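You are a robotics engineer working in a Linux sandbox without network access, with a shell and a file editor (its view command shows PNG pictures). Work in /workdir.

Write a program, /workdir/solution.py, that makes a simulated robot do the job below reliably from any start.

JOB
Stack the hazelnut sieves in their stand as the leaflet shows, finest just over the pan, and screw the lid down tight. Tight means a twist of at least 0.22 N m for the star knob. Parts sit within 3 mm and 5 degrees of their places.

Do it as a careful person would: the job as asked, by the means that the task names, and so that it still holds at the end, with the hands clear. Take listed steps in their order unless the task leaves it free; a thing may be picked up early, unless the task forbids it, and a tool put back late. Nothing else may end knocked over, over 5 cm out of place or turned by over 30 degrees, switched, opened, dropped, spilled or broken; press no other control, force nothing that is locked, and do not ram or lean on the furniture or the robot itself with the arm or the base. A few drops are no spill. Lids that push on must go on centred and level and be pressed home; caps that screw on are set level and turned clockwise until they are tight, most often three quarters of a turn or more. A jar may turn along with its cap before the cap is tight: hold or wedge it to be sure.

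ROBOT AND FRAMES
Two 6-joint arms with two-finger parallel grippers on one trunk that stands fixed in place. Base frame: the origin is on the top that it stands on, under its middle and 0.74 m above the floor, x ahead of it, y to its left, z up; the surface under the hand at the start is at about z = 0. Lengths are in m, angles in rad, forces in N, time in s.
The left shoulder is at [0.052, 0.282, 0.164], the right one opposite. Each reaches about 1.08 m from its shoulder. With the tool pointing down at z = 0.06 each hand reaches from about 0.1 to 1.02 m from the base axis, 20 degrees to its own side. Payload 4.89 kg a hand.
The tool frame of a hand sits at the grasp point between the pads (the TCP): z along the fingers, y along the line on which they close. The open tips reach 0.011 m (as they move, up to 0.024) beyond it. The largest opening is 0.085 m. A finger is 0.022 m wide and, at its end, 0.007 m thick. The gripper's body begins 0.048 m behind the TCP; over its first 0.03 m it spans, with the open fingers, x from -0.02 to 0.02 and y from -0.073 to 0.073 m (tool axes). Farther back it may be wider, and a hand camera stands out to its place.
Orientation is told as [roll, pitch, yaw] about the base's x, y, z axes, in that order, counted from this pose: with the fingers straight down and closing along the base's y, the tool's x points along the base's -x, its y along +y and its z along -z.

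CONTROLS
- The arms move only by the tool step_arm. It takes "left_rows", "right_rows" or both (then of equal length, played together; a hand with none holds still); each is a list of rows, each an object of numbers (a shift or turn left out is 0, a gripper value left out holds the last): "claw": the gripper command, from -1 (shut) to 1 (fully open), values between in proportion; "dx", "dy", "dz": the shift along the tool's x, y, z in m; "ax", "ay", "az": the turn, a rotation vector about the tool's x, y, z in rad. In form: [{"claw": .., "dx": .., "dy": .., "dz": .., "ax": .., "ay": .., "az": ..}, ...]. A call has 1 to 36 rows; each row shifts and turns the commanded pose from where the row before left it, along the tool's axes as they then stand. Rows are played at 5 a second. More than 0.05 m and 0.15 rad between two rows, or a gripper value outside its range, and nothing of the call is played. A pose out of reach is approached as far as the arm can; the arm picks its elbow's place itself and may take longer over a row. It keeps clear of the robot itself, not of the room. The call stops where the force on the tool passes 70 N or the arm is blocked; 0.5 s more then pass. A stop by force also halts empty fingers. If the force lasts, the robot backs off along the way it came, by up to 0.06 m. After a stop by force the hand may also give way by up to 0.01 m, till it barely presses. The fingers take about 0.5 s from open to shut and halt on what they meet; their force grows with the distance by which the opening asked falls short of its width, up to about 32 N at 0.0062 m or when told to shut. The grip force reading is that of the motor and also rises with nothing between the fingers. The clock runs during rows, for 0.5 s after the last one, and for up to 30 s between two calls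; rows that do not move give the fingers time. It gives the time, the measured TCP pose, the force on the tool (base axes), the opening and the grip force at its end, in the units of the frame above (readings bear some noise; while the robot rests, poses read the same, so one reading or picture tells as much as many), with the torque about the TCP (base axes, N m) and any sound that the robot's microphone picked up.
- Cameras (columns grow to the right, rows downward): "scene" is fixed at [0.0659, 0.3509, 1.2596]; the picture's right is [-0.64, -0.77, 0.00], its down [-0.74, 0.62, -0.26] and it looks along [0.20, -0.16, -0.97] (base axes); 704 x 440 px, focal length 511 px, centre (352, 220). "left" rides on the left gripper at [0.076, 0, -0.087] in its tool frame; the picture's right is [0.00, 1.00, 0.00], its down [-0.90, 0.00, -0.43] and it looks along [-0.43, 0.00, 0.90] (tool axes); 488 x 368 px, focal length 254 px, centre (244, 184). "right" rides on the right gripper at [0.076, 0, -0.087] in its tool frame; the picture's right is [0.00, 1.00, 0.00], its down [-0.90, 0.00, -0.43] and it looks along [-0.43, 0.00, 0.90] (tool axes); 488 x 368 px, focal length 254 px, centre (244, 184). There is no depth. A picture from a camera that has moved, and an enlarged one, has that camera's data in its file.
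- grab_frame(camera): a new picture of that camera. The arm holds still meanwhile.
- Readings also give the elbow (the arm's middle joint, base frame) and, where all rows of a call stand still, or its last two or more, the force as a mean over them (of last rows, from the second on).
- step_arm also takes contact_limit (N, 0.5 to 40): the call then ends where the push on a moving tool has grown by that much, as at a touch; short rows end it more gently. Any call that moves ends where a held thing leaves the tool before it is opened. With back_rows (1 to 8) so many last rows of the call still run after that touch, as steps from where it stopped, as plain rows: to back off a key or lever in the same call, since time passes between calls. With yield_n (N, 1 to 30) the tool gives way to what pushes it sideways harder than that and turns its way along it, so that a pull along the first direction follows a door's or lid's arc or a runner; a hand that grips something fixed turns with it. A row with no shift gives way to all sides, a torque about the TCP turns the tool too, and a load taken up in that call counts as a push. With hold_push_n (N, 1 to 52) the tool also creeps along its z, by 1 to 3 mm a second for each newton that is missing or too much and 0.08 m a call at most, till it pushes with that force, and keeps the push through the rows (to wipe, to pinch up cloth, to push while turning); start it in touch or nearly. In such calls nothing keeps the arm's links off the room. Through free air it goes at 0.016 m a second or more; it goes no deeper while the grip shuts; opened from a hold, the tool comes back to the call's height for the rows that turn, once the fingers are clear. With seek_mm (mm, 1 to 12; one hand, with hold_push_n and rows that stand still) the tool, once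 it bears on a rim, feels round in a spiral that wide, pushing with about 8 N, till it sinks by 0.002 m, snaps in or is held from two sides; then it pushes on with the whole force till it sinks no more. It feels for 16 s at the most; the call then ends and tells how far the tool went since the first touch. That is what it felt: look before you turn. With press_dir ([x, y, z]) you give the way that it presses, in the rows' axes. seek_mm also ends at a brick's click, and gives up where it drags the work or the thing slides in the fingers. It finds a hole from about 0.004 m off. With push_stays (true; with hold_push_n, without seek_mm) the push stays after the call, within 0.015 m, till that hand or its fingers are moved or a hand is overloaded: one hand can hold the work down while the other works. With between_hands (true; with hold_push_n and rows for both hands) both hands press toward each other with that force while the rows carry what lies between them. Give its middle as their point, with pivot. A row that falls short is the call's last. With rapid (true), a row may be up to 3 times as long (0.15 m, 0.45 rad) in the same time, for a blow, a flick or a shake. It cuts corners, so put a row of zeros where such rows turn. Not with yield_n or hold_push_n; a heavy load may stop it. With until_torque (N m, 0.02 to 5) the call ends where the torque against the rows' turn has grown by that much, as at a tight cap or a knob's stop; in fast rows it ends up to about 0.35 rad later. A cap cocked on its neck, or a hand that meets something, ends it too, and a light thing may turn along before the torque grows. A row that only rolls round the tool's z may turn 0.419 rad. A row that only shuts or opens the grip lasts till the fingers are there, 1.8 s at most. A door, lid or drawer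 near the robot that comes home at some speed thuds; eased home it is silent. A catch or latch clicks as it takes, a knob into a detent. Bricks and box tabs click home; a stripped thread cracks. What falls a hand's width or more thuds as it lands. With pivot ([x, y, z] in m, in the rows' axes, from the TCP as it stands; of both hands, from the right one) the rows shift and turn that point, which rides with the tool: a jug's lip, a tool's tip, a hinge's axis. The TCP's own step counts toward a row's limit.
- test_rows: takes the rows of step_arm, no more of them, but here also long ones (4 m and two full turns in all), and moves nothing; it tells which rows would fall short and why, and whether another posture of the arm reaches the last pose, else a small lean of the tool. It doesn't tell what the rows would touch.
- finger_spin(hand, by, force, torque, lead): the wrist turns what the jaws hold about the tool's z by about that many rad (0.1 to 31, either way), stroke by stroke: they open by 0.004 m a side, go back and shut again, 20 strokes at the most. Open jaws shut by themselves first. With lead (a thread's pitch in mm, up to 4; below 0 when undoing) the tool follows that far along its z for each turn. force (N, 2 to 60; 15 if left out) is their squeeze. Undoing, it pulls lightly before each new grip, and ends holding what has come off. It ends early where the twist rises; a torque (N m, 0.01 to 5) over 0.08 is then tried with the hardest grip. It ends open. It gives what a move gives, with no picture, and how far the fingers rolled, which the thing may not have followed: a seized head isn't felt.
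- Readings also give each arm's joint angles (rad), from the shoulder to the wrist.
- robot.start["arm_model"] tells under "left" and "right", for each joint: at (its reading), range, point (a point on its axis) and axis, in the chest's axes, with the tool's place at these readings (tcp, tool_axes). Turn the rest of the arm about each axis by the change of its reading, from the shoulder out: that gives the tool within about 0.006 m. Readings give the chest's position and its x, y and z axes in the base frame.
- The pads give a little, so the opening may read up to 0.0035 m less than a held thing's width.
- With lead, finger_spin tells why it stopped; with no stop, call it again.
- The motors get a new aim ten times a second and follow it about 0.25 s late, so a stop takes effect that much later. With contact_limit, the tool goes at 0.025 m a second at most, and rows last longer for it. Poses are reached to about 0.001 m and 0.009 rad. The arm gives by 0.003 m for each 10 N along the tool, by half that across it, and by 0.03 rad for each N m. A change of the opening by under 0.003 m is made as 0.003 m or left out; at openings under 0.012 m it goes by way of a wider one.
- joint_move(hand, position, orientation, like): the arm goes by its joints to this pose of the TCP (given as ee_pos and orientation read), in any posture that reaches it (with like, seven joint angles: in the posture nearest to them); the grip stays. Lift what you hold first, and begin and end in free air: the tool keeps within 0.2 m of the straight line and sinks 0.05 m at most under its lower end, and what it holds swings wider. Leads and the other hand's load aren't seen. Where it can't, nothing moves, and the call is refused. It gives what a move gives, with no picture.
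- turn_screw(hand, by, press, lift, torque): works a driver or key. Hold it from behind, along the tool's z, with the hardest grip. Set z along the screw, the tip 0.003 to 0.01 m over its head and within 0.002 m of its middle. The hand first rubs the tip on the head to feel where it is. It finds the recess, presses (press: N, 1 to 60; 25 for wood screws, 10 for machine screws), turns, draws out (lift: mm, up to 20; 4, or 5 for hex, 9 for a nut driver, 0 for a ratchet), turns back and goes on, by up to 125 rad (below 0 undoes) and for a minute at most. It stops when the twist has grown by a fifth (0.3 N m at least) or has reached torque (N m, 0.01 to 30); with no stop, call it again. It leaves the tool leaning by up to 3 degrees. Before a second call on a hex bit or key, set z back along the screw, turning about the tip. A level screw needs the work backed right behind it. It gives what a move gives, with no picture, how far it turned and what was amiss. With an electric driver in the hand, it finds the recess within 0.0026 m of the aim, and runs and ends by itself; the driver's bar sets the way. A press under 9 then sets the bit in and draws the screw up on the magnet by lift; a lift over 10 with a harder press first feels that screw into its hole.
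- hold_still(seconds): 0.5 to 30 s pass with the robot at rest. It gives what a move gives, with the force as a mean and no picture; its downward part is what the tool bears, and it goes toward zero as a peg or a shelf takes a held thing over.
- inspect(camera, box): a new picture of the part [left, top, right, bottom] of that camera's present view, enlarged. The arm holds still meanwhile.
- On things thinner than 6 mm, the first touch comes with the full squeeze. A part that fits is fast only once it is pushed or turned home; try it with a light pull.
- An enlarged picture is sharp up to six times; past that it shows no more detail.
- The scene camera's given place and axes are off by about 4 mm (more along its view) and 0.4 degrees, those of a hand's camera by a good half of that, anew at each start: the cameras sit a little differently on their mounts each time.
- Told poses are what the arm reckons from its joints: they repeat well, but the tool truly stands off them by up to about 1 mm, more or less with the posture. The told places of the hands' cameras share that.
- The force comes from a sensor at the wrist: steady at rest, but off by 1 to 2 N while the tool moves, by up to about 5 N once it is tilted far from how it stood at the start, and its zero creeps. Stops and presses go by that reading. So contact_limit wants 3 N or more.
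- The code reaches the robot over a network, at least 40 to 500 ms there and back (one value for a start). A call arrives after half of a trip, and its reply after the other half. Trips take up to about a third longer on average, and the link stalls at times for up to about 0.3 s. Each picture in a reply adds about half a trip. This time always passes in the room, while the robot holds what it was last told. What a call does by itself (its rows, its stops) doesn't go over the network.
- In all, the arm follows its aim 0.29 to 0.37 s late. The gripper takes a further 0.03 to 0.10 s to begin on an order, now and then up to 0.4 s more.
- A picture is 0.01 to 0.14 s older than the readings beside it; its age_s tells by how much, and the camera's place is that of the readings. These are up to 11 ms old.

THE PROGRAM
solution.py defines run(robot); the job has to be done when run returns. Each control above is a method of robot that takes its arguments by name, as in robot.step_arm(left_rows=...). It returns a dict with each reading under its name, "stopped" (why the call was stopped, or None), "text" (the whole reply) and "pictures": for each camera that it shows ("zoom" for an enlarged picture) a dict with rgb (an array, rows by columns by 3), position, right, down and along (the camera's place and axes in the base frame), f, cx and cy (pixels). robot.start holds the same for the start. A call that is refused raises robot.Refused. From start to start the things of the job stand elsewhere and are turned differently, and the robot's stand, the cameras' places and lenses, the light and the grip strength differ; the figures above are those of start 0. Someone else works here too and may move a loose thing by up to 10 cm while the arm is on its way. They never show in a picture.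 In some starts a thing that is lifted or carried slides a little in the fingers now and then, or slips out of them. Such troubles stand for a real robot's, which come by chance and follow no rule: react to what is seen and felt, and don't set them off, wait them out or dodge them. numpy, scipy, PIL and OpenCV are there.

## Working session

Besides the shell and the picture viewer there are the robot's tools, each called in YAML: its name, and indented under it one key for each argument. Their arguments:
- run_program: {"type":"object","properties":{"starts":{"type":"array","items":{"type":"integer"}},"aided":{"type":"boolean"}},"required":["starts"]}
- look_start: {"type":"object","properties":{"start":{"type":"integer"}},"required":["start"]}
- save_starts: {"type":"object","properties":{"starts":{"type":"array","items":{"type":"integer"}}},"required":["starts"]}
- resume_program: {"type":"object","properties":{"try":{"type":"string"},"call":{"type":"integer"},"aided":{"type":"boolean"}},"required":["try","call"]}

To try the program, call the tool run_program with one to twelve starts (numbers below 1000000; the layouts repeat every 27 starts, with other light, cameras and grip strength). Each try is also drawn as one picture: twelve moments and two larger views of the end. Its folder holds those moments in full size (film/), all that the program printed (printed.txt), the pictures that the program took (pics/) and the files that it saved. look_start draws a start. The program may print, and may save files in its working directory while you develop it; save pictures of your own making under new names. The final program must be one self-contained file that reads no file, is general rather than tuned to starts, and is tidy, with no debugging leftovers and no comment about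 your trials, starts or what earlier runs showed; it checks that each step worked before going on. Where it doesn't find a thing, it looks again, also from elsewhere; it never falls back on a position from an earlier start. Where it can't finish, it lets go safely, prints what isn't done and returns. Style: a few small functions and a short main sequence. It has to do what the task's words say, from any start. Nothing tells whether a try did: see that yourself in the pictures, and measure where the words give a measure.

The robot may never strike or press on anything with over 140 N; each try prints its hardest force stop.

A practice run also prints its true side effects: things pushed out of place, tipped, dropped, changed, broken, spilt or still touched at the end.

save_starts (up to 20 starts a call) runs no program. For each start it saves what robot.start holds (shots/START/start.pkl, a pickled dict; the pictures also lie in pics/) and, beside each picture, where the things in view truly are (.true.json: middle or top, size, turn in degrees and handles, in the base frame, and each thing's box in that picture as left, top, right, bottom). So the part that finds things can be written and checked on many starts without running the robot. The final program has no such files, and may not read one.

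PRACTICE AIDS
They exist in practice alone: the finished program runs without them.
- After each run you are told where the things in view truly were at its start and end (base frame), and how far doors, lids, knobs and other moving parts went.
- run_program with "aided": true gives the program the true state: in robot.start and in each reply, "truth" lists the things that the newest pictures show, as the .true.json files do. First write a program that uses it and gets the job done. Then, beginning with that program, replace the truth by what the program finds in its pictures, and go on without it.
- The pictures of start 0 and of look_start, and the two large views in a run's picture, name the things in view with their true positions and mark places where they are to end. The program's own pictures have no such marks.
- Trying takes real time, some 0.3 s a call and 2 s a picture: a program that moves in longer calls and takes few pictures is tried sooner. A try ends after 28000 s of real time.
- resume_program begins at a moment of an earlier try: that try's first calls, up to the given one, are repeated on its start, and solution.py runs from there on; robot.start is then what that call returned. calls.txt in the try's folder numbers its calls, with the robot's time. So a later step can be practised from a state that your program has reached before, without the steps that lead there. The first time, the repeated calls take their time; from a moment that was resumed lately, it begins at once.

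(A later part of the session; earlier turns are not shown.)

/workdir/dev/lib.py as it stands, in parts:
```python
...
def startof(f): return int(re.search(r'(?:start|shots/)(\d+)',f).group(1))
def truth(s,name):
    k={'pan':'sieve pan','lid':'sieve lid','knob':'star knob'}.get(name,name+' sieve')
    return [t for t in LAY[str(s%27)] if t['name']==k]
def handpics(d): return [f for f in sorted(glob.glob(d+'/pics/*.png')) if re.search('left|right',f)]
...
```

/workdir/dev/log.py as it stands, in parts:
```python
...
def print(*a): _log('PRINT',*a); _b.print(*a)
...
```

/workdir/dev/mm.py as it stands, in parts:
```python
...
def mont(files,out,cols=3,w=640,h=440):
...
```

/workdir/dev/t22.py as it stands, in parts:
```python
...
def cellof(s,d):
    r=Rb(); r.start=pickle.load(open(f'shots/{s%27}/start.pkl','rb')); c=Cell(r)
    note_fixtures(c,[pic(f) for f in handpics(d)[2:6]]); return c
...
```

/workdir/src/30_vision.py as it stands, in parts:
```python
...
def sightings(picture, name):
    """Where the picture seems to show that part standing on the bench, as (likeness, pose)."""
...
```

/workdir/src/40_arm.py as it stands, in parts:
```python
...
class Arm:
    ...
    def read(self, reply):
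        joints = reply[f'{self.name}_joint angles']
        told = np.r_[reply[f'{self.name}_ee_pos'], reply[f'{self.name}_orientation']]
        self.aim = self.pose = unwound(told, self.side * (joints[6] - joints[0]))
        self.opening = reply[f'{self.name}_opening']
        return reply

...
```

```bash
cd /workdir; ls runs/036_start120 runs/036_start120/pics | head -40; head -40 runs/036_start120/log.txt; cat dev/lib.py; cat dev/t24.py; cat dev/mm.py; cat dev/sf.py
```

```text
runs/036_start120:
calls.txt
film
film.png
fits.pkl
log.txt
pics
printed.txt
solution.py

runs/036_start120/pics:
000_left.json
000_left.png
000_right.json
000_right.png
000_scene.json
000_scene.png
003_left.json
003_left.png
006_right.json
006_right.png
010_left.json
010_left.png
015_right.json
015_right.png
024_left.json
024_left.png
028_left.json
028_left.png
033_left.json
033_left.png
037_left.json
037_left.png
043_right.json
043_right.png
047_right.json
047_right.png
051_right.json
051_right.png
056_right.json
  14.3 parts True {'red': [[0.58, -0.114, 0.0]], 'yellow': [[0.24, 0.394, 0.0]], 'green': [[0.212, 0.054, 0.0]], 'blue': [[0.224, 0.226, 0.0]], 'lid': [[0.428, 0.242, 0.524]], 'pan': [[0.392, -0.214, 0.0]], 'knob': [[0.14, -0.23, 0.0], [0.48, 0.746, 0.0]]}
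  42.6 calib left [-0.0004  0.0006 -0.0024  0.0008  0.001  -0.    ] [ 0.3791  0.0707 -0.0009]
  75.3 calib right [-0.001   0.0012 -0.0021 -0.0003  0.0033  0.0019] [ 0.3793  0.0697 -0.001 ]
  82.5 approach right [ 0.3628 -0.1633  0.036   0.      0.      0.5236]
  82.5   fit#14 identify<identify pan q 0.81 [ 0.3924 -0.2165  0.      0.      0.      0.    ] d [ 0.4 -2.5  0.   0.   0.   0. ] op 0.0300
  82.5 identified pan [ 0.3924 -0.2165  0.      0.      0.      0.    ] tilt 0.00 0.2 s
  85.7 approach right [ 0.3773 -0.16    0.036   0.      0.      0.2618]
  89.3     right {'contact_limit': 8} -> [ 0.3776 -0.1602  0.0359  0.002   0.002   0.264 ] op 0.0300 F [ 0.   0.  -0.3]   
  89.3   fit#15 take<fetch pan q 0.77 [ 0.3927 -0.2169  0.      0.      0.      0.    ] d [ 0.3 -0.3  0.   0.   0.   0. ] op 0.0300
  91.0   fit#16 check_hold<take pan q 0.83 [ 0.392  -0.2162 -0.      0.0011 -0.0037 -0.    ] d [-0.4  0.4 -0.   1.1 -3.7 -0. ] op 0.0036
  92.9   fit#17 check_hold<fetch pan q 0.85 [ 0.3909 -0.2163  0.0683  0.0029  0.0008 -0.002 ] d [-0.7  0.1 -1.6 -0.   0.   0. ] op 0.0036
  97.6 approach right [0.3236 0.0858 0.0676 0.002  0.002  1.3102]
  97.6   fit#18 check_hold<put pan q 0.90 [0.3791 0.0708 0.2641 0.0013 0.005  1.048 ] d [-0.1  0.  -1.5  4.2  1.7 -0. ] op 0.0036
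 100.2   fit#19 check_hold<put pan q 0.93 [ 0.3798  0.0704  0.0647 -0.0054 -0.0001  1.048 ] d [-0.3 -0.1 -1.7  2.3  2.  -0. ] op 0.0036
 104.3     right {'contact_limit': 4} -> [ 0.3232  0.0855  0.0794 -0.006   0.002   1.312 ] op 0.0036 F [-0.1  0.1 -1.2]   
 108.2     right {'contact_limit': 3} -> [ 0.3238  0.0855  0.0661 -0.005   0.002   1.311 ] op 0.0036 F [-0.3 -0.1  1.2] stopped in row 16 (right hand): the force on the tool change  
 108.2   fit#20 check_hold<put pan q 0.86 [ 0.38    0.0703  0.0291 -0.0058  0.0014  1.047 ] d [-0.2  0.2 -1.4  1.   3.2 -0. ] op 0.0036
 111.4   fit#21 in_place<bring pan q 0.90 [ 0.3794  0.0702  0.0292 -0.0009  0.     -0.001 ] d [ 0.2  0.4 -0.8 -0.9  0.   0. ] op 0.0300
 117.6 approach right [ 0.5508 -0.0633  0.036   0.      0.      0.5236]
 117.6   fit#22 identify<identify red q 0.87 [ 0.5808 -0.1139  0.      0.      0.      0.    ] d [0.8 0.1 0.  0.  0.  0. ] op 0.0300
 117.6 identified red [ 0.5808 -0.1139  0.      0.      0.      0.    ] tilt 0.00 0.2 s
 120.5 approach right [ 0.5515 -0.0632  0.036   0.      0.      0.5236]
 124.1     right {'contact_limit': 8} -> [ 0.5511 -0.0637  0.0352  0.006   0.002   0.527 ] op 0.0300 F [-0.1 -0.1  0.5]   
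 124.1   fit#23 take<fetch red q 0.77 [ 0.5808 -0.1139  0.      0.      0.      0.    ] d [ 0.1 -0.1  0.   0.   0.   0. ] op 0.0300
 126.0   fit#24 check_hold<take red q 0.80 [ 0.5806 -0.1135 -0.0005  0.0002 -0.0002  0.    ] d [-0.1  0.4 -0.5  0.2 -0.2  0. ] op 0.0036
 128.1   fit#25 check_hold<fetch red q 0.82 [ 0.5809 -0.1129  0.0688  0.008  -0.0005 -0.    ] d [ 0.2  1.  -0.4  2.5  1.  -0. ] op 0.0036
 132.7 approach right [ 0.3232  0.0835  0.0975 -0.0046  0.0044  1.3094]
 132.7   fit#26 check_hold<put red q 0.83 [ 0.379   0.0706  0.2625 -0.0034  0.0009  0.782 ] d [-0.4  0.9 -0.5  4.2  1.8 -0. ] op 0.0036
 135.0   fit#27 check_hold<put red q 0.81 [ 0.3798  0.0696  0.0959 -0.0057  0.001   0.781 ] d [-0.2  0.7 -0.5  1.9  1.9 -0. ] op 0.0036
 139.0     right {'contact_limit': 4} -> [ 0.323   0.0829  0.1095 -0.002   0.      1.305 ] op 0.0036 F [-0.2 -0.2 -1.6]   
 142.7     right {'contact_limit': 3} -> [ 0.3231  0.0837  0.0974 -0.004   0.002   1.305 ] op 0.0036 F [-0.1  0.3  0.5] stopped in row 15 (right hand): the force on the tool change  
 142.7   fit#28 check_hold<put red q 0.88 [ 0.3796  0.0697  0.0613 -0.0007 -0.0018  0.78  ] d [-0.   0.8 -0.5  0.1  0.9 -0. ] op 0.0036
 145.8   fit#29 in_place<bring red q 0.89 [ 0.3792  0.0696  0.0609 -0.0003  0.0001 -0.001 ] d [-0.1 -0.2 -1.1 -0.3  0.1  0. ] op 0.0300
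 154.7 approach left [0.26   0.3388 0.0365 0.     0.4    0.2618]
 154.7   fit#30 identify<identify yellow q 0.96 [0.2329 0.4018 0.     0.     0.     0.    ] d [-7.1  7.8  0.   0.   0.   0. ] op 0.0300
 154.7 identified yellow [0.2329 0.4018 0.     0.     0.     0.    ] tilt 0.00 0.1 s
 157.7 approach left [0.2665 0.3537 0.0365 0.     0.4    0.5236]
 161.3     left {'contact_limit': 8} -> [0.2652 0.3543 0.0358 0.004  0.401  0.525 ] op 0.0300 F [-0.1 -0.1  0.5]   
 161.3   fit#31 take<fetch yellow q 0.83 [0.2331 0.4023 0.     0.     0.     0.    ] d [0.2 0.5 0.  0.  0.  0. ] op 0.0300
 162.9   fit#32 check_hold<take yellow q 0.90 [ 0.2343  0.4039  0.0004  0.0113  0.0211 -0.0086] d [ 1.4  2.1  0.4 11.3 21.1 -8.6] op 0.0048
import glob,json,re,sys,time,os,numpy as np,cv2
sys.path.insert(0,'dev');from u import load,save
from mm import mont
for f in ('00_head','10_geometry','20_parts','30_vision'): exec(open(f'src/{f}.py').read())
LAY=json.load(open('dev/layouts.json'))
np.set_printoptions(precision=4,suppress=True,linewidth=170)
CAM=np.array([[0,1,0],[.9035,0,.4286],[.4286,0,-.9035]]).T
def pic(f,opening=.085,mount=None):
    c=load(f); M=np.array([c['right'],c['down'],c['along']]).T
    R=Rotation.from_matrix(M@CAM.T); p=c['position']-R.apply([-.0763,0,.087])
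    P=Picture(c,np.r_[p,R.as_euler('xyz')],opening,pose() if mount is None else mount); P.rgb=c['rgb']; P.file=f; return P
def startof(f): return int(re.search(r'(?:start|shots/)(\d+)',f).group(1))
def truth(s,name):
    k={'pan':'sieve pan','lid':'sieve lid','knob':'star knob'}.get(name,name+' sieve')
    return [t for t in LAY[str(s%27)] if t['name']==k]
def handpics(d): return [f for f in sorted(glob.glob(d+'/pics/*.png')) if re.search('left|right',f)]
def draw(P,name,at,z=2,crop=False,edges=None):
    im=cv2.resize(P.rgb,None,fx=z,fy=z,interpolation=cv2.INTER_CUBIC); e=SHAPES[name].edges(carry(inverse(at),[P.place])[0]) if edges is None else edges; e=e[:len(e)//2]
    uv=(P.pixels(carry(at,e))+.5)*z-.5
    for u,v in uv.clip(-1e4,1e4): cv2.circle(im,(int(u*16),int(v*16)),14,(255,0,255),-1,cv2.LINE_AA,4)
    if crop:
        a=np.maximum(uv.min(0)-12*z,0).astype(int);b=(uv.max(0)+12*z).astype(int);im=im[a[1]:b[1],a[0]:b[0]]
    return im
def handof(P):
    R=Rotation.from_matrix(P.axes@CAM.T); return np.r_[P.place-R.apply([-.0763,0,.087]),R.as_euler('xyz')]
exec(open('dev/t22.py').read())
store={}
for d in sorted(glob.glob('runs/01[89]_*')+glob.glob('runs/02[0137]_*')):
    s=startof(d); c=cellof(s,d); ps=[pic(f) for f in handpics(d)[2:6]]; ok=note_parts(c,ps); line=[]
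    store[s%27]=(c.stand,c.walls,c.leaflet,c.loose)
    for n in LOOSE:
        found=[x for P in ps for x in sightings(P,n)]; vote=lambda at:sum(l**6 for l,a in found if apart(a,at)<.02)
        tr=[t['centre'] for t in truth(s,n)]
        err=max([min([apart(k,t) for k in c.loose[n]]+[9]) for t in tr]+[0])
        false=max([vote(a) for l,a in found if min([apart(a,k) for k in c.loose[n]]+[9])>.04 and has_room(c,n,a)]+[0])
        line.append('%s %2.0f %.2f/%.2f'%(n[:3],err*1000,min([vote(k) for k in c.loose[n]]+[9]),false))
    print(d[9:],ok,' | '.join(line),flush=True)
pickle.dump(store,open('dev/cells.pkl','wb'))
import sys, numpy as np, cv2
from PIL import Image
def mont(files,out,cols=3,w=640,h=440):
    ims=[]
    for f in files:
        im=np.array(Image.open(f).convert('RGB')) if isinstance(f,str) else f
        s=min(w/im.shape[1],h/im.shape[0])
        im=cv2.resize(im,(int(im.shape[1]*s),int(im.shape[0]*s)),interpolation=cv2.INTER_AREA if s<1 else cv2.INTER_CUBIC)
        c=np.zeros((h,w,3),np.uint8); c[:im.shape[0],:im.shape[1]]=im
        if isinstance(f,str): cv2.putText(c,f.split('/')[-1][:-4],(3,14),0,0.5,(255,255,0),1)
        ims.append(c)
    while len(ims)%cols: ims.append(np.zeros((h,w,3),np.uint8))
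    Image.fromarray(np.vstack([np.hstack(ims[i:i+cols]) for i in range(0,len(ims),cols)])).save(out)
if __name__=='__main__':
    mont(sys.argv[4:],'dev/o.png',int(sys.argv[1]),int(sys.argv[2]),int(sys.argv[3]))
# show fits: python3 dev/sf.py RUN n1 n2 ...   (picture numbers of the log)
exec(open('dev/lib.py').read())
import pickle
def fitsof(d): return pickle.load(open(d+'/fits.pkl','rb'))
def picof(d,F):
    c=load(handpics(d)[F['n']]); P=Picture(c,F['hand'],F['opening'],F['mount']); P.rgb=c['rgb']; return P
if __name__=='__main__' and sys.argv[0].endswith('sf.py'):
    d=glob.glob('runs/'+sys.argv[1]+'*')[0]; FS={F['n']:F for F in fitsof(d)}; ims=[]
    for a in sys.argv[2:]:
        n=int(a.strip('cr'))
        if n not in FS: ims.append(load(handpics(d)[n])['rgb']); continue
        F=FS[n]; P=picof(d,F); P.rgb=(255*(P.rgb/255.)**.7).astype(np.uint8)
        im=np.ascontiguousarray(draw(P,F['name'],F['found'],z=4 if 'c' in a else 2,crop='c' in a,edges=np.zeros((2,3)) if a[-1]=='r' and 'c' not in a else None)); cv2.putText(im,f"{n} q{F['q']:.2f}",(4,24),0,.8,(255,255,0),2); ims.append(im)
    k=len(ims); cols=min(k,4 if k!=6 else 3); mont(ims,'dev/o.png',cols,min(640,1800//cols),min(480,1400//cols))
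```

```bash
cd /workdir; python3 dev/mm.py 3 600 452 runs/036_start120/pics/0{03,10,06}_*.png $(ls runs/036_start124/pics/*.png | sed -n '4,6p'); cat dev/t22.py
```

```text
exec(open('dev/sf.py').read().split("if __name__")[0])
for f in ('40_arm','50_cell','60_survey','70_handling'): exec(open(f'src/{f}.py').read())
class Rb: pass
def cellof(s,d):
    r=Rb(); r.start=pickle.load(open(f'shots/{s%27}/start.pkl','rb')); c=Cell(r)
    note_fixtures(c,[pic(f) for f in handpics(d)[2:6]]); return c
if sys.argv[0].endswith('t22.py'):
  for s in (56,57,83,67):
    c=cellof(s,f'runs/028_start{s}'); print(s,np.round(c.walls,3),c.stand)
  c=cellof(56,'runs/028_start56'); a=c.arms[1]; h=pose(0.5285,-0.2943,0.0636,0.007,0.989,-0.011)[None]
  for n,b in zip(('trunk','fore','wrist','tip'),a.limbs(h,.055)): print(n); print(b[0].round(3)[[0,len(b[0])//2,-1]] if n!='wrist' else b[0].round(3))
  print(c.clearance(a,h,.055))
  ims=[]
  for s,k in ((56,(.463,-.322)),(57,(.347,-.491)),(83,(.468,-.395)),(67,(.473,-.34))):
    d=f'runs/028_start{s}'; fs=handpics(d); fs=fs[-4:] if s==56 else fs[-7:-3]
    for f in fs:
        P=pic(f); u,v=P.pixels(np.array([[*k,.012]]))[0]; w=16
        if w<u<488-w and w<v<368-w:
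            L,seen=P.from_above(.014); m=likeness(L,seen,marks('knob',0)); near=np.linalg.norm(GRID-k,axis=2)<.02
            print(s,f[-14:],'like %.2f'%m[near].max(),'free',P.free[int(v),int(u)],[(round(float(l),2),a[:2].round(2).tolist()) for l,a in sightings(P,'knob')])
            sl=np.s_[int(v)-w:int(v)+w,int(u)-w:int(u)+w]; ims+=[P.rgb[sl],np.uint8(np.dstack([P.colours['grey'][sl]*P.free[sl]]*3)*255)]
  mont(ims,'dev/o.png',8,160,160)
```

View /workdir/dev/o.png

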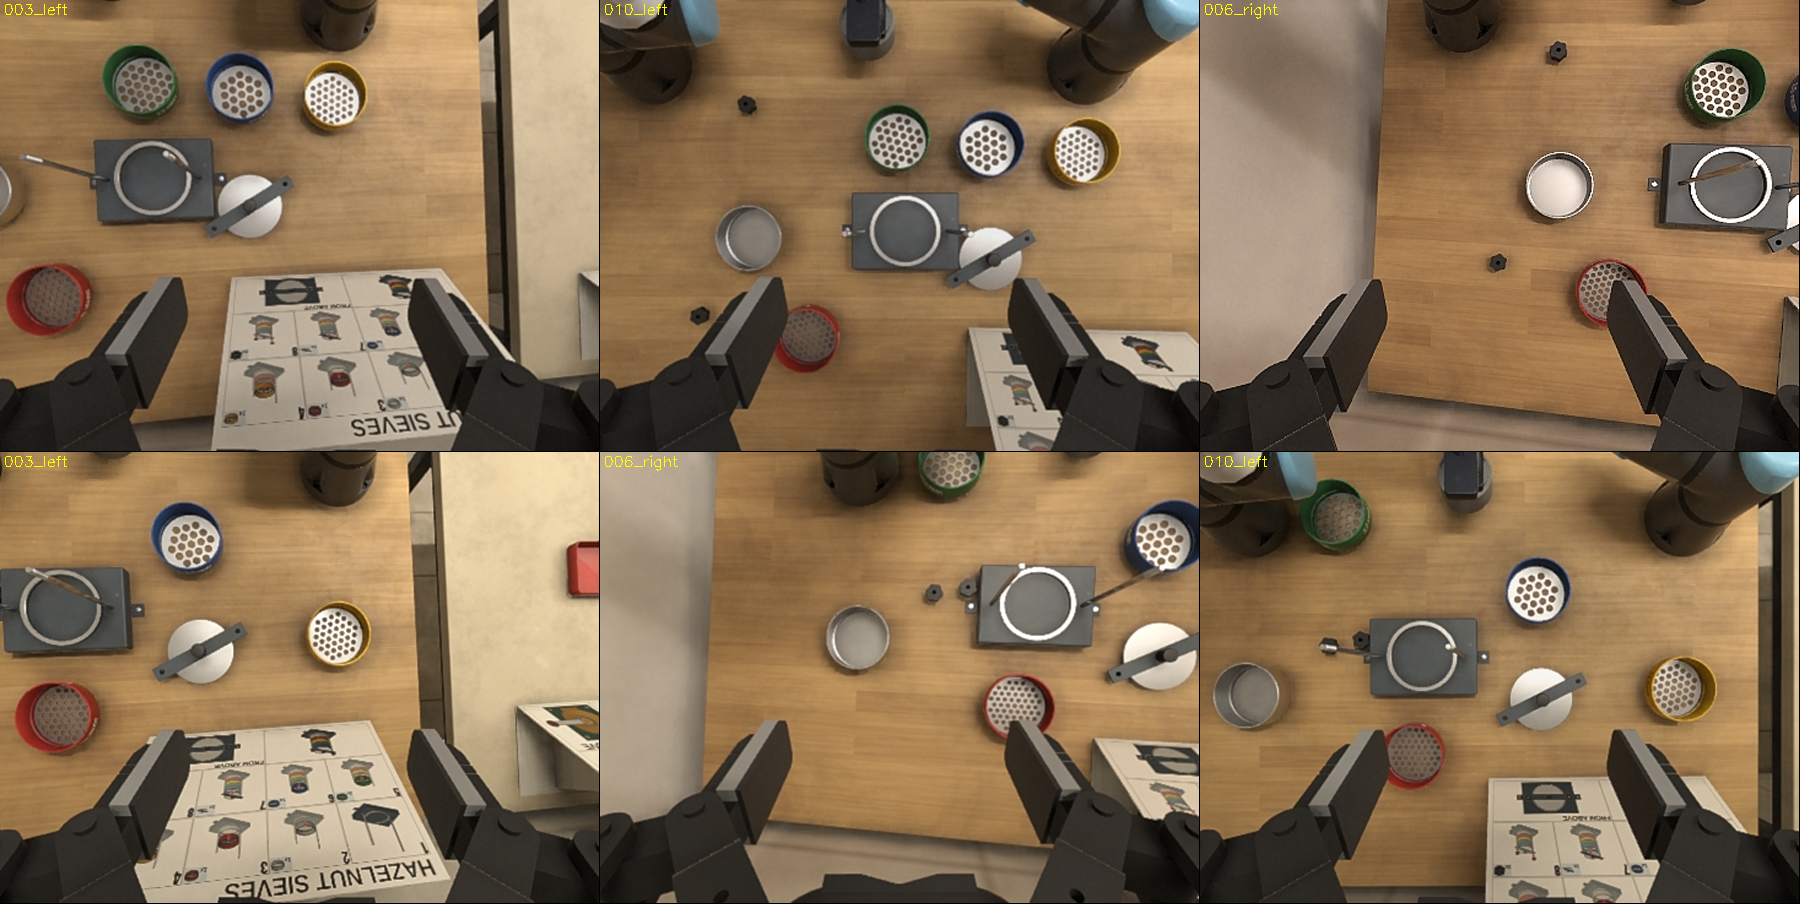

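```bash
cd /workdir; cat > dev/t40.py <<'E'
exec(open('dev/t22.py').read())
ims=[]
for s in (120,124):
    d=f'runs/036_start{s}'; c=cellof(s,d); print(s,np.round(c.walls,3),[np.round(t['centre'],3) for t in truth(s,'knob')])
    for f in handpics(d)[2:6]:
        P=pic(f); print(f[-14:],[(round(float(l),2),a[:2].round(2).tolist()) for l,a in sightings(P,'knob')])
        ims.append(np.uint8(np.dstack([P.colours['dark'],P.colours['bench'],P.colours['dark']*0])*255))
mont(ims,'dev/o.png',4,450,340)
E
python3 dev/t40.py; grep -n "parts\|identified knob\|PRINT" runs/036_start12[04]/log.txt | cut -c1-220
```

```text
120 [ 0.837 -0.587  0.795] [array([ 0.543, -0.321,  0.01 ]), array([ 0.14 , -0.231,  0.01 ])]
s/003_left.png [(1.0, [0.48, 0.75]), (1.0, [0.34, 0.73]), (1.0, [0.42, 0.74]), (1.0, [0.53, 0.75]), (1.0, [0.56, 0.74]), (1.0, [0.52, 0.73]), (1.0, [0.44, 0.73]), (1.0, [0.36, 0.75]), (1.0, [0.39, 0.73]), (1.0, [0.31, 0.73]), (0.99, [0.6, 0.73]), (0.98, [0.32, 0.75]), (0.98, [0.28, 0.75]), (0.98, [0.45, 0.75]), (0.95, [0.62, 0.75]), (0.93, [0.54, 0.72]), (0.92, [0.47, 0.72]), (0.91, [0.27, 0.72]), (0.9, [0.65, 0.75]), (0.89, [0.1, 0.37]), (0.89, [0.58, 0.75]), (0.85, [0.25, 0.75]), (0.84, [0.4, 0.76]), (0.83, [0.5, 0.76]), (0.83, [0.58, 0.72]), (0.81, [0.55, 0.76]), (0.79, [0.39, 0.31]), (0.79, [0.43, 0.76]), (0.79, [0.23, 0.73]), (0.78, [0.3, 0.76]), (0.76, [0.35, 0.77]), (0.76, [0.36, 0.72]), (0.76, [0.38, 0.77]), (0.75, [0.47, 0.77]), (0.75, [0.6, 0.77]), (0.73, [0.53, 0.77]), (0.72, [0.48, 0.16]), (0.72, [0.64, 0.77]), (0.71, [0.12, 0.73]), (0.71, [0.27, 0.77]), (0.69, [0.05, 0.73]), (0.68, [0.07, 0.72]), (0.68, [0.15, 0.77]), (0.67, [0.28, 0.21]), (0.67, [0.57, 0.78]), (0.67, [0.45, -0.03]), (0.66, [0.24, 0.77]), (0.66, [0.82, 0.12]), (0.66, [0.1, 0.78]), (0.66, [0.21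, 0.77]), (0.65, [0.41, 0.78]), (0.65, [0.32, 0.78]), (0.65, [0.18, 0.77]), (0.64, [0.44, 0.78]), (0.64, [0.1, 0.75]), (0.63, [0.31, -0.03]), (0.63, [0.31, 0.16]), (0.62, [0.2, 0.73]), (0.62, [0.15, 0.73]), (0.62, [0.06, 0.78]), (0.6, [0.49, 0.78])]
/006_right.png [(1.0, [0.14, -0.23]), (1.0, [0.54, -0.32]), (0.78, [0.48, 0.15]), (0.75, [0.45, -0.03]), (0.73, [0.38, -0.05]), (0.72, [0.22, -0.01]), (0.71, [0.1, -0.37]), (0.71, [0.46, -0.25]), (0.7, [0.42, -0.28]), (0.68, [0.27, 0.03]), (0.67, [0.25, 0.0]), (0.65, [0.32, -0.03]), (0.63, [0.1, -0.47]), (0.62, [0.05, -0.02]), (0.62, [0.63, -0.17]), (0.61, [0.82, -0.25]), (0.61, [0.6, -0.18]), (0.6, [0.27, 0.18])]
s/010_left.png [(1.0, [0.14, -0.23]), (0.82, [0.1, 0.38]), (0.8, [0.39, 0.31]), (0.77, [0.04, -0.01]), (0.74, [0.03, 0.55]), (0.74, [0.07, 0.35]), (0.71, [0.1, -0.39]), (0.68, [0.48, 0.16]), (0.66, [0.25, 0.17]), (0.66, [0.04, 0.01]), (0.64, [0.28, 0.19]), (0.64, [0.32, 0.17]), (0.63, [0.45, -0.02]), (0.63, [0.32, -0.03]), (0.63, [0.04, 0.41]), (0.63, [0.05, 0.37]), (0.63, [0.03, 0.04]), (0.62, [-0.04, 0.42]), (0.62, [0.01, -0.48]), (0.61, [0.26, 0.03]), (0.61, [0.22, 0.16])]
/015_right.png [(1.0, [0.14, -0.23]), (0.82, [0.1, 0.39]), (0.81, [0.39, 0.31]), (0.73, [0.05, 0.44]), (0.73, [0.04, -0.02]), (0.71, [0.1, 0.36]), (0.7, [0.04, 0.01]), (0.68, [0.07, 0.35]), (0.68, [-0.04, -0.41]), (0.68, [0.26, 0.03]), (0.67, [0.38, -0.04]), (0.67, [0.02, -0.41]), (0.67, [0.45, -0.03]), (0.66, [0.12, -0.39]), (0.66, [0.07, -0.44]), (0.64, [0.32, -0.03]), (0.64, [0.0, 0.39]), (0.63, [0.32, 0.17]), (0.63, [0.02, -0.04]), (0.62, [0.03, 0.04]), (0.62, [0.28, 0.19]), (0.62, [0.09, -0.43]), (0.62, [0.26, 0.17]), (0.61, [0.11, -0.36]), (0.6, [-0.01, -0.43])]
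124 [ 0.789 -0.739  0.647] [array([ 0.297, -0.2  ,  0.01 ]), array([ 0.308, -0.262,  0.01 ])]
s/003_left.png [(0.99, [0.25, 0.58]), (0.86, [0.25, 0.61]), (0.81, [0.38, 0.21]), (0.8, [0.45, 0.07]), (0.8, [0.23, 0.6]), (0.78, [0.06, 0.57]), (0.76, [0.1, 0.37]), (0.73, [0.09, 0.6]), (0.72, [0.55, 0.6]), (0.72, [0.28, 0.13]), (0.7, [0.23, 0.57]), (0.69, [0.4, 0.01]), (0.69, [0.24, 0.63]), (0.68, [0.2, 0.59]), (0.68, [0.34, 0.03]), (0.67, [0.55, 0.57]), (0.63, [0.1, 0.57]), (0.63, [0.27, 0.02]), (0.63, [0.41, -0.17]), (0.62, [0.26, 0.63]), (0.62, [0.07, 0.61]), (0.61, [0.06, 0.64]), (0.61, [0.26, 0.11]), (0.6, [0.2, 0.64]), (0.6, [0.17, 0.64]), (0.6, [0.21, 0.62])]
/006_right.png [(0.99, [0.31, -0.27]), (0.81, [0.12, -0.29]), (0.8, [0.45, 0.06]), (0.78, [0.3, -0.21]), (0.73, [0.4, -0.18]), (0.72, [0.13, -0.26]), (0.71, [0.06, -0.37]), (0.69, [0.06, -0.03]), (0.67, [0.47, -0.43]), (0.65, [0.54, -0.17]), (0.64, [0.26, 0.01]), (0.64, [0.46, -0.45]), (0.64, [0.4, 0.01]), (0.62, [0.26, -0.17]), (0.62, [0.1, -0.38]), (0.61, [0.46, -0.4]), (0.61, [0.26, 0.08]), (0.6, [0.24, 0.07]), (0.6, [0.27, 0.11])]
s/010_left.png [(0.88, [0.25, 0.59]), (0.87, [0.29, 0.59]), (0.86, [0.33, 0.59]), (0.85, [0.36, 0.59]), (0.81, [0.48, 0.59]), (0.8, [0.45, 0.07]), (0.8, [0.38, 0.21]), (0.8, [0.42, 0.59]), (0.79, [0.22, 0.59]), (0.79, [0.51, 0.59]), (0.79, [0.39, 0.59]), (0.78, [0.06, -0.38]), (0.77, [0.05, -0.01]), (0.77, [0.45, 0.59]), (0.74, [0.54, 0.59]), (0.71, [0.31, -0.21]), (0.71, [0.31, -0.26]), (0.7, [0.1, 0.38]), (0.69, [0.19, 0.58]), (0.66, [0.27, 0.11]), (0.65, [0.16, 0.58]), (0.65, [0.04, 0.03]), (0.64, [0.4, -0.17]), (0.64, [0.34, 0.03]), (0.63, [0.26, 0.01]), (0.63, [0.4, 0.01]), (0.63, [0.14, 0.56]), (0.62, [0.26, -0.17]), (0.62, [0.13, -0.27]), (0.61, [0.14, 0.61]), (0.61, [0.06, -0.44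])]
/015_right.png [(0.97, [0.31, -0.27]), (0.8, [0.38, 0.21]), (0.79, [0.45, 0.07]), (0.73, [0.03, -0.55]), (0.72, [-0.04, -0.35]), (0.71, [0.1, 0.38]), (0.71, [0.13, -0.26]), (0.69, [0.03, -0.43]), (0.68, [0.12, -0.39]), (0.67, [0.04, -0.03]), (0.66, [0.3, -0.21]), (0.65, [0.27, 0.1]), (0.65, [0.4, -0.17]), (0.64, [0.04, 0.03]), (0.64, [-0.04, -0.42]), (0.64, [0.02, 0.48]), (0.64, [0.26, 0.01]), (0.64, [0.06, 0.43]), (0.63, [0.39, 0.01]), (0.61, [0.26, -0.17]), (0.61, [-0.01, -0.43])]
runs/036_start120/log.txt:1:  14.3 parts True {'red': [[0.58, -0.114, 0.0]], 'yellow': [[0.24, 0.394, 0.0]], 'green': [[0.212, 0.054, 0.0]], 'blue': [[0.224, 0.226, 0.0]], 'lid': [[0.428, 0.242, 0.524]], 'pan': [[0.392, 
runs/036_start120/log.txt:95: 295.3 identified knob [ 0.1401 -0.2307  0.      0.      0.      0.2139] tilt 0.00 0.1 s
runs/036_start120/log.txt:112: 332.2 identified knob [ 0.4808  0.7384  0.0073  0.8298 -0.4024  3.4857] tilt 0.90 16.1 s
runs/036_start120/log.txt:116: 356.2 PRINT Trouble with the knob: the fingers missed it.
runs/036_start120/log.txt:118: 378.9 parts True {'knob': [[0.34, 0.726, 0.0]]}
runs/036_start120/log.txt:123: 387.1 PRINT Trouble with the knob: it is not where it was.
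runs/036_start120/log.txt:124: 424.1 parts True {'knob': [[0.476, 0.726, 0.0]]}
runs/036_start120/log.txt:129: 432.2 PRINT Trouble with the knob: it is not where it was.
runs/036_start120/log.txt:130: 471.6 parts True {'knob': [[0.508, 0.734, 0.0]]}
runs/036_start120/log.txt:135: 478.3 identified knob [ 0.5078  0.7406  0.005   0.5684 -0.0567  3.3599] tilt 0.57 14.8 s
runs/036_start120/log.txt:139: 500.0 PRINT Trouble with the knob: it has moved.
runs/036_start120/log.txt:141: 522.6 parts True {'knob': [[0.5, 0.734, 0.0]]}
runs/036_start120/log.txt:146: 529.0 identified knob [ 0.5018  0.7405  0.0051  0.5736 -0.0594  3.3606] tilt 0.58 13.9 s
runs/036_start120/log.txt:151: 554.2 PRINT Trouble with the knob: it is not where it was.
runs/036_start120/log.txt:153: 578.7 parts True {'knob': [[0.444, 0.734, 0.0]]}
runs/036_start120/log.txt:158: 585.6 identified knob [ 0.444   0.7302  0.0074  0.9199 -0.0003  3.1403] tilt 0.92 15.3 s
runs/036_start120/log.txt:163: 615.2 PRINT Trouble with the knob: it is not where it was.
runs/036_start120/log.txt:165: 638.3 parts True {'knob': [[0.508, 0.73, 0.0]]}
runs/036_start120/log.txt:170: 644.8 identified knob [ 0.5116  0.7121  0.0034  0.52   -0.3805  3.817 ] tilt 0.63 13.4 s
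runs/036_start120/log.txt:175: 667.9 PRINT Trouble with the knob: it is not where it was.
runs/036_start120/log.txt:177: 692.7 parts True {'knob': [[0.36, 0.726, 0.0]]}
runs/036_start120/log.txt:182: 701.0 PRINT Trouble with the knob: it is not where it was.
runs/036_start120/log.txt:183: 701.0 PRINT Not done: the knob is not in its place. Not in the stand: knob. The lid is not known to be tight.
runs/036_start124/log.txt:1:  13.4 parts True {'red': [[0.52, -0.098, 0.0]], 'yellow': [[0.392, 0.386, 0.0]], 'green': [[0.072, -0.238, 0.0]], 'blue': [[0.216, 0.122, 0.0]], 'lid': [[0.416, 0.138, 0.524]], 'pan': [[0.4, 
runs/036_start124/log.txt:95: 280.7 identified knob [ 0.3092 -0.2633  0.      0.      0.      0.3879] tilt 0.00 0.2 s
runs/036_start124/log.txt:112: 315.1 PRINT Trouble with the knob: it is not where it was.
runs/036_start124/log.txt:113: 352.2 parts False {'knob': [[0.228, 0.594, 0.0]]}
runs/036_start124/log.txt:114: 365.9 parts True {'knob': [[0.552, 0.582, 0.0]]}
runs/036_start124/log.txt:119: 372.0 identified knob [ 0.5521  0.5762  0.0064  0.7122 -0.3621  3.5046] tilt 0.78 17.3 s
runs/036_start124/log.txt:124: 402.3 PRINT Trouble with the knob: it is not where it was.
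runs/036_start124/log.txt:126: 425.9 parts False {'knob': [[0.212, 0.586, 0.0]]}
runs/036_start124/log.txt:127: 439.9 parts True {'knob': [[0.548, 0.582, 0.0]]}
runs/036_start124/log.txt:132: 445.9 identified knob [ 0.5488  0.5759  0.0063  0.6217 -0.511   3.7972] tilt 0.78 16.7 s
runs/036_start124/log.txt:137: 468.3 PRINT Trouble with the knob: it has moved.
runs/036_start124/log.txt:139: 491.2 parts False {'knob': [[0.264, 0.61, 0.0]]}
runs/036_start124/log.txt:140: 505.2 parts True {'knob': [[0.284, 0.594, 0.0]]}
runs/036_start124/log.txt:145: 512.9 PRINT Trouble with the knob: it is not where it was.
runs/036_start124/log.txt:146: 551.4 parts False {'knob': [[0.232, 0.574, 0.0]]}
runs/036_start124/log.txt:147: 566.2 parts True {'knob': [[0.472, 0.594, 0.0]]}
runs/036_start124/log.txt:152: 572.4 identified knob [ 0.4741  0.5933  0.0068  0.8268 -0.189   3.2649] tilt 0.84 15.7 s
runs/036_start124/log.txt:157: 594.3 PRINT Trouble with the knob: it is not where it was.
runs/036_start124/log.txt:159: 617.4 parts True {'knob': [[0.228, 0.594, 0.0]]}
runs/036_start124/log.txt:164: 626.2 identified knob [0.2275 0.5992 0.0072 0.73   0.1501 2.9115] tilt 0.74 4.6 s
runs/036_start124/log.txt:165: 626.2 PRINT Trouble with the knob: no hand has room to get there.
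runs/036_start124/log.txt:166: 654.1 parts False {'knob': [[0.476, 0.594, 0.0]]}
runs/036_start124/log.txt:167: 667.7 parts True {'knob': [[0.392, 0.594, 0.0]]}
runs/036_start124/log.txt:172: 674.8 identified knob [ 0.393   0.5894  0.0074  0.8483 -0.4089  3.4907] tilt 0.92 14.0 s
runs/036_start124/log.txt:177: 695.1 PRINT Trouble with the knob: it is not where it was.
runs/036_start124/log.txt:179: 718.5 parts False {'knob': [[0.228, 0.598, 0.0]]}
runs/036_start124/log.txt:180: 733.0 parts True {'knob': [[0.336, 0.594, 0.0]]}
runs/036_start124/log.txt:185: 741.2 identified knob [ 0.3363  0.5895  0.0074  0.919  -0.0001  3.145 ] tilt 0.92 15.7 s
runs/036_start124/log.txt:189: 764.4 PRINT Trouble with the knob: the fingers missed it.
runs/036_start124/log.txt:190: 764.4 PRINT Not done: the knob is not in its place. Not in the stand: knob. The lid is not known to be tight.
```

View /workdir/dev/o.png

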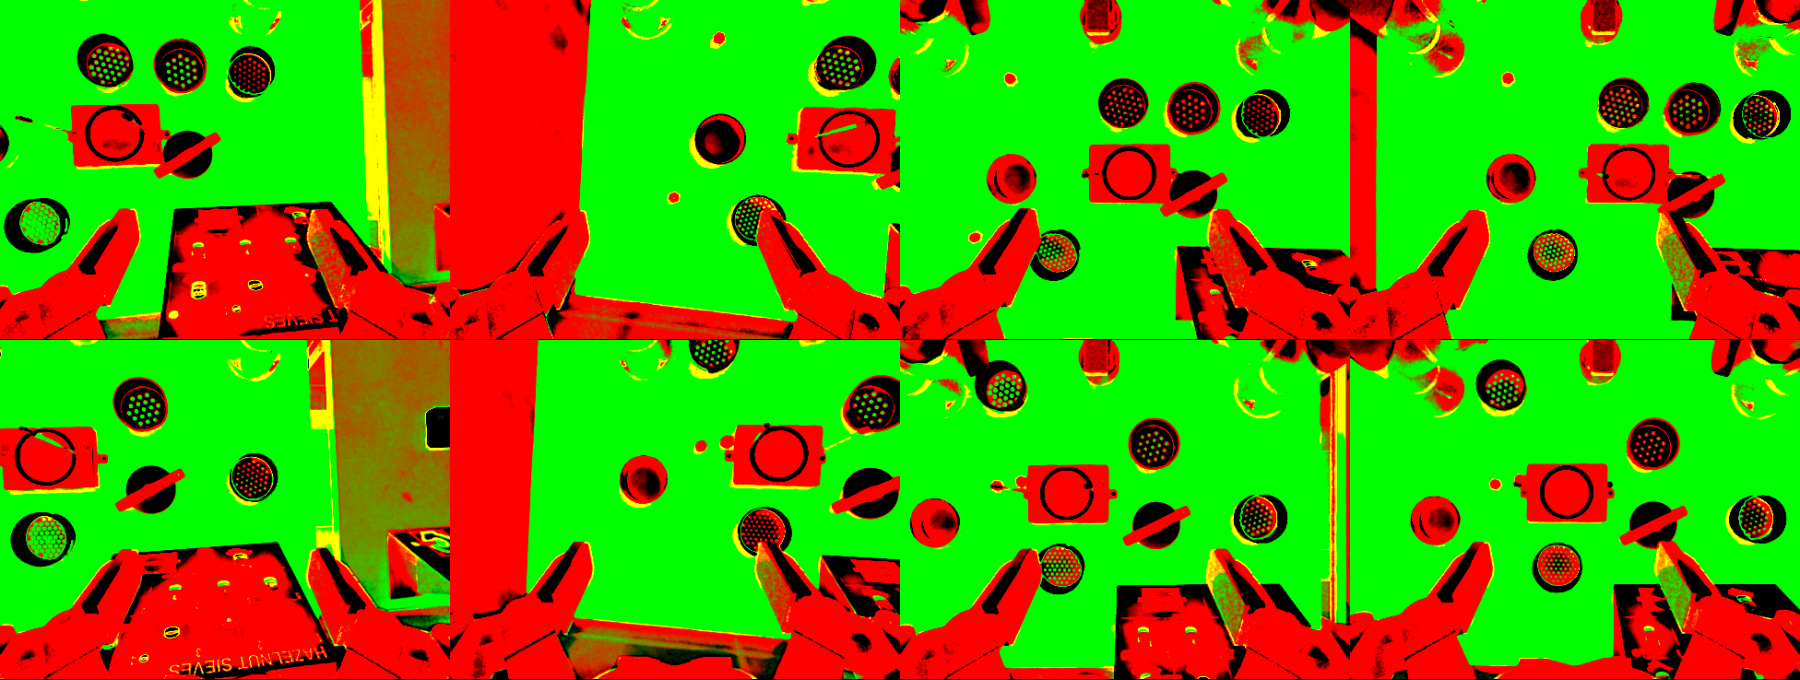

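```bash
cd /workdir; ls -d runs/* | tr '\n' ' '; nproc; cat > dev/t41.py <<'E'
exec(open('dev/t22.py').read())
from multiprocessing import Pool
def one(d):
    s=startof(d); fs=handpics(d)[2:6]
    try: c=cellof(s,d)
    except Exception as e: return d[5:]+' '+str(e)
    return '%-16s L%2d stand %.3f %.3f  ahead %.3f right %.3f left %.3f leaflet %d'%(d[5:],s%27,*c.stand[:2],c.walls[0]-c.stand[0],c.walls[1]-c.stand[1],c.walls[2]-c.stand[1],len(c.leaflet))
ds=sorted(glob.glob('runs/01[89]_*')+glob.glob('runs/02[01378]_*')+glob.glob('runs/036_*'))
with Pool(4) as p:
    for l in p.imap(one,ds): print(l,flush=True)
E
time python3 dev/t41.py
```

```text
runs/002_start1 runs/004_start1 runs/005_start1 runs/006_start1 runs/007_start1 runs/008_start1 runs/009_start1 runs/010_start1 runs/011_start1 runs/012_start1 runs/013_start1 runs/014_start1 runs/015_start1 runs/016_start1 runs/017_start3 runs/018_start27 runs/018_start28 runs/018_start29 runs/018_start30 runs/018_start31 runs/018_start32 runs/018_start33 runs/018_start34 runs/018_start35 runs/018_start36 runs/018_start37 runs/018_start38 runs/019_start39 runs/019_start40 runs/019_start41 runs/019_start43 runs/019_start49 runs/019_start53 runs/020_start42 runs/021_start44 runs/021_start45 runs/021_start46 runs/021_start47 runs/021_start48 runs/022_start55 runs/023_start56 runs/023_start57 runs/023_start58 runs/023_start60 runs/023_start63 runs/023_start67 runs/024_start60 runs/025_start60 runs/026_start55 runs/026_start59 runs/026_start61 runs/026_start62 runs/027_start83 runs/027_start84 runs/027_start85 runs/027_start87 runs/027_start90 runs/027_start93 runs/028_start56 runs/028_start57 runs/028_start67 runs/028_start83 runs/029_start56 runs/029_start67 runs/029_start85 runs/029_start90 runs/030_start67 runs/031_start67 runs/032_start67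 runs/033_start90 runs/034_start67 runs/035_start67 runs/036_start110 runs/036_start111 runs/036_start112 runs/036_start115 runs/036_start120 runs/036_start124 runs/036_start128 runs/036_start130 runs/036_start134 runs/036_start67 runs/036_start87 runs/036_start90 2
018_start27      L 0 stand 0.379 0.070  ahead 0.458 right -0.653 left 0.725 leaflet 108
018_start28      L 1 stand 0.379 -0.031  ahead 0.458 right -0.656 left 0.726 leaflet 98
018_start29      L 2 stand 0.335 -0.019  ahead 0.454 right -0.664 left 0.714 leaflet 88
018_start30      L 3 stand 0.380 -0.131  ahead 0.457 right -0.648 left 0.722 leaflet 100
018_start31      L 4 stand 0.381 0.170  ahead 0.460 right -0.661 left 0.681 leaflet 135
018_start32      L 5 stand 0.381 0.121  ahead 0.456 right -0.656 left 0.718 leaflet 107
018_start33      L 6 stand 0.376 0.023  ahead 0.465 right -0.662 left 0.724 leaflet 112
018_start34      L 7 stand 0.379 -0.030  ahead 0.454 right -0.657 left 0.725 leaflet 107
018_start35      L 8 stand 0.381 -0.029  ahead 0.452 right -0.654 left 0.720 leaflet 111
018_start36      L 9 stand 0.378 0.020  ahead 0.451 right -0.651 left 0.723 leaflet 103
018_start37      L10 stand 0.328 0.072  ahead 0.457 right -0.655 left 0.719 leaflet 96
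018_start38      L11 stand 0.378 -0.030  ahead 0.459 right -0.657 left 0.725 leaflet 98
019_start39      L12 stand 0.380 0.073  ahead 0.457 right -0.656 left 0.726 leaflet 143
019_start40      L13 stand 0.329 0.026  ahead 0.460 right -0.661 left 0.717 leaflet 118
019_start41      L14 stand 0.328 0.017  ahead 0.457 right -0.660 left 0.726 leaflet 106
019_start43      L16 stand 0.329 -0.079  ahead 0.456 right -0.656 left 0.722 leaflet 109
019_start49      L22 stand 0.379 0.170  ahead 0.458 right -0.661 left 0.677 leaflet 115
019_start53      L26 stand 0.380 0.169  ahead 0.457 right -0.656 left 0.682 leaflet 139
020_start42      L15 stand 0.378 0.017  ahead 0.459 right -0.652 left 0.722 leaflet 138
021_start44      L17 stand 0.380 -0.030  ahead 0.449 right -0.653 left 0.721 leaflet 126
021_start45      L18 stand 0.332 0.018  ahead 0.453 right -0.653 left 0.717 leaflet 124
021_start46      L19 stand 0.381 -0.033  ahead 0.456 right -0.650 left 0.724 leaflet 133
021_start47      L20 stand 0.382 0.069  ahead 0.455 right -0.656 left 0.722 leaflet 134
021_start48      L21 stand 0.380 0.067  ahead 0.453 right -0.654 left 0.724 leaflet 129
023_start56      L 2 stand 0.326 -0.029  ahead 0.459 right -0.662 left 0.724 leaflet 112
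023_start57      L 3 stand 0.377 -0.129  ahead 0.456 right -0.654 left 0.720 leaflet 96
023_start58      L 4 stand 0.379 0.166  ahead 0.462 right -0.657 left 0.681 leaflet 131
023_start60      L 6 stand 0.379 0.023  ahead 0.454 right -0.658 left 0.728 leaflet 145
023_start63      L 9 stand 0.379 0.019  ahead 0.454 right -0.650 left 0.724 leaflet 147
023_start67      L13 stand 0.330 0.023  ahead 0.455 right -0.658 left 0.720 leaflet 120
027_start83      L 2 stand 0.331 -0.032  ahead 0.454 right -0.655 left 0.723 leaflet 112
027_start84      L 3 stand 0.381 -0.127  ahead 0.456 right -0.648 left 0.722 leaflet 96
027_start85      L 4 stand 0.379 0.167  ahead 0.458 right -0.658 left 0.676 leaflet 131
027_start87      L 6 stand 0.379 0.022  ahead 0.450 right -0.653 left 0.721 leaflet 145
027_start90      L 9 stand 0.378 0.018  ahead 0.451 right -0.649 left 0.725 leaflet 147
027_start93      L12 stand 0.379 0.070  ahead 0.454 right -0.657 left 0.725 leaflet 143
028_start56      L 2 stand 0.327 -0.029  ahead 0.458 right -0.662 left 0.724 leaflet 112
028_start57      L 3 stand 0.378 -0.129  ahead 0.455 right -0.650 left 0.716 leaflet 95
028_start67      L13 stand 0.331 0.023  ahead 0.454 right -0.658 left 0.720 leaflet 120
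028_start83      L 2 stand 0.331 -0.032  ahead 0.454 right -0.655 left 0.723 leaflet 112
036_start110     L 2 stand 0.330 -0.030  ahead 0.455 right -0.657 left 0.997 leaflet 116
036_start111     L 3 stand 0.377 -0.128  ahead 0.456 right -0.651 left 0.723 leaflet 97
036_start112     L 4 stand 0.378 0.172  ahead 0.455 right -0.659 left 0.667 leaflet 131
036_start115     L 7 stand 0.380 -0.032  ahead 0.457 right -0.655 left 0.731 leaflet 133
036_start120     L12 stand 0.380 0.071  ahead 0.457 right -0.658 left 0.724 leaflet 143
036_start124     L16 stand 0.332 -0.080  ahead 0.457 right -0.659 left 0.727 leaflet 100
036_start128     L20 stand 0.380 0.072  ahead 0.461 right -0.659 left 0.723 leaflet 135
036_start130     L22 stand 0.378 0.169  ahead 0.463 right -0.656 left 0.674 leaflet 110
036_start134     L26 stand 0.379 0.169  ahead 0.458 right -0.656 left 0.674 leaflet 127
036_start67      L13 stand 0.331 0.023  ahead 0.454 right -0.654 left 0.720 leaflet 119
036_start87      L 6 stand 0.379 0.024  ahead 0.450 right -0.655 left 0.723 leaflet 140
036_start90      L 9 stand 0.378 0.017  ahead 0.451 right -0.648 left 0.726 leaflet 149
real	1m3.009s
user	2m1.704s
sys	0m1.710s
```

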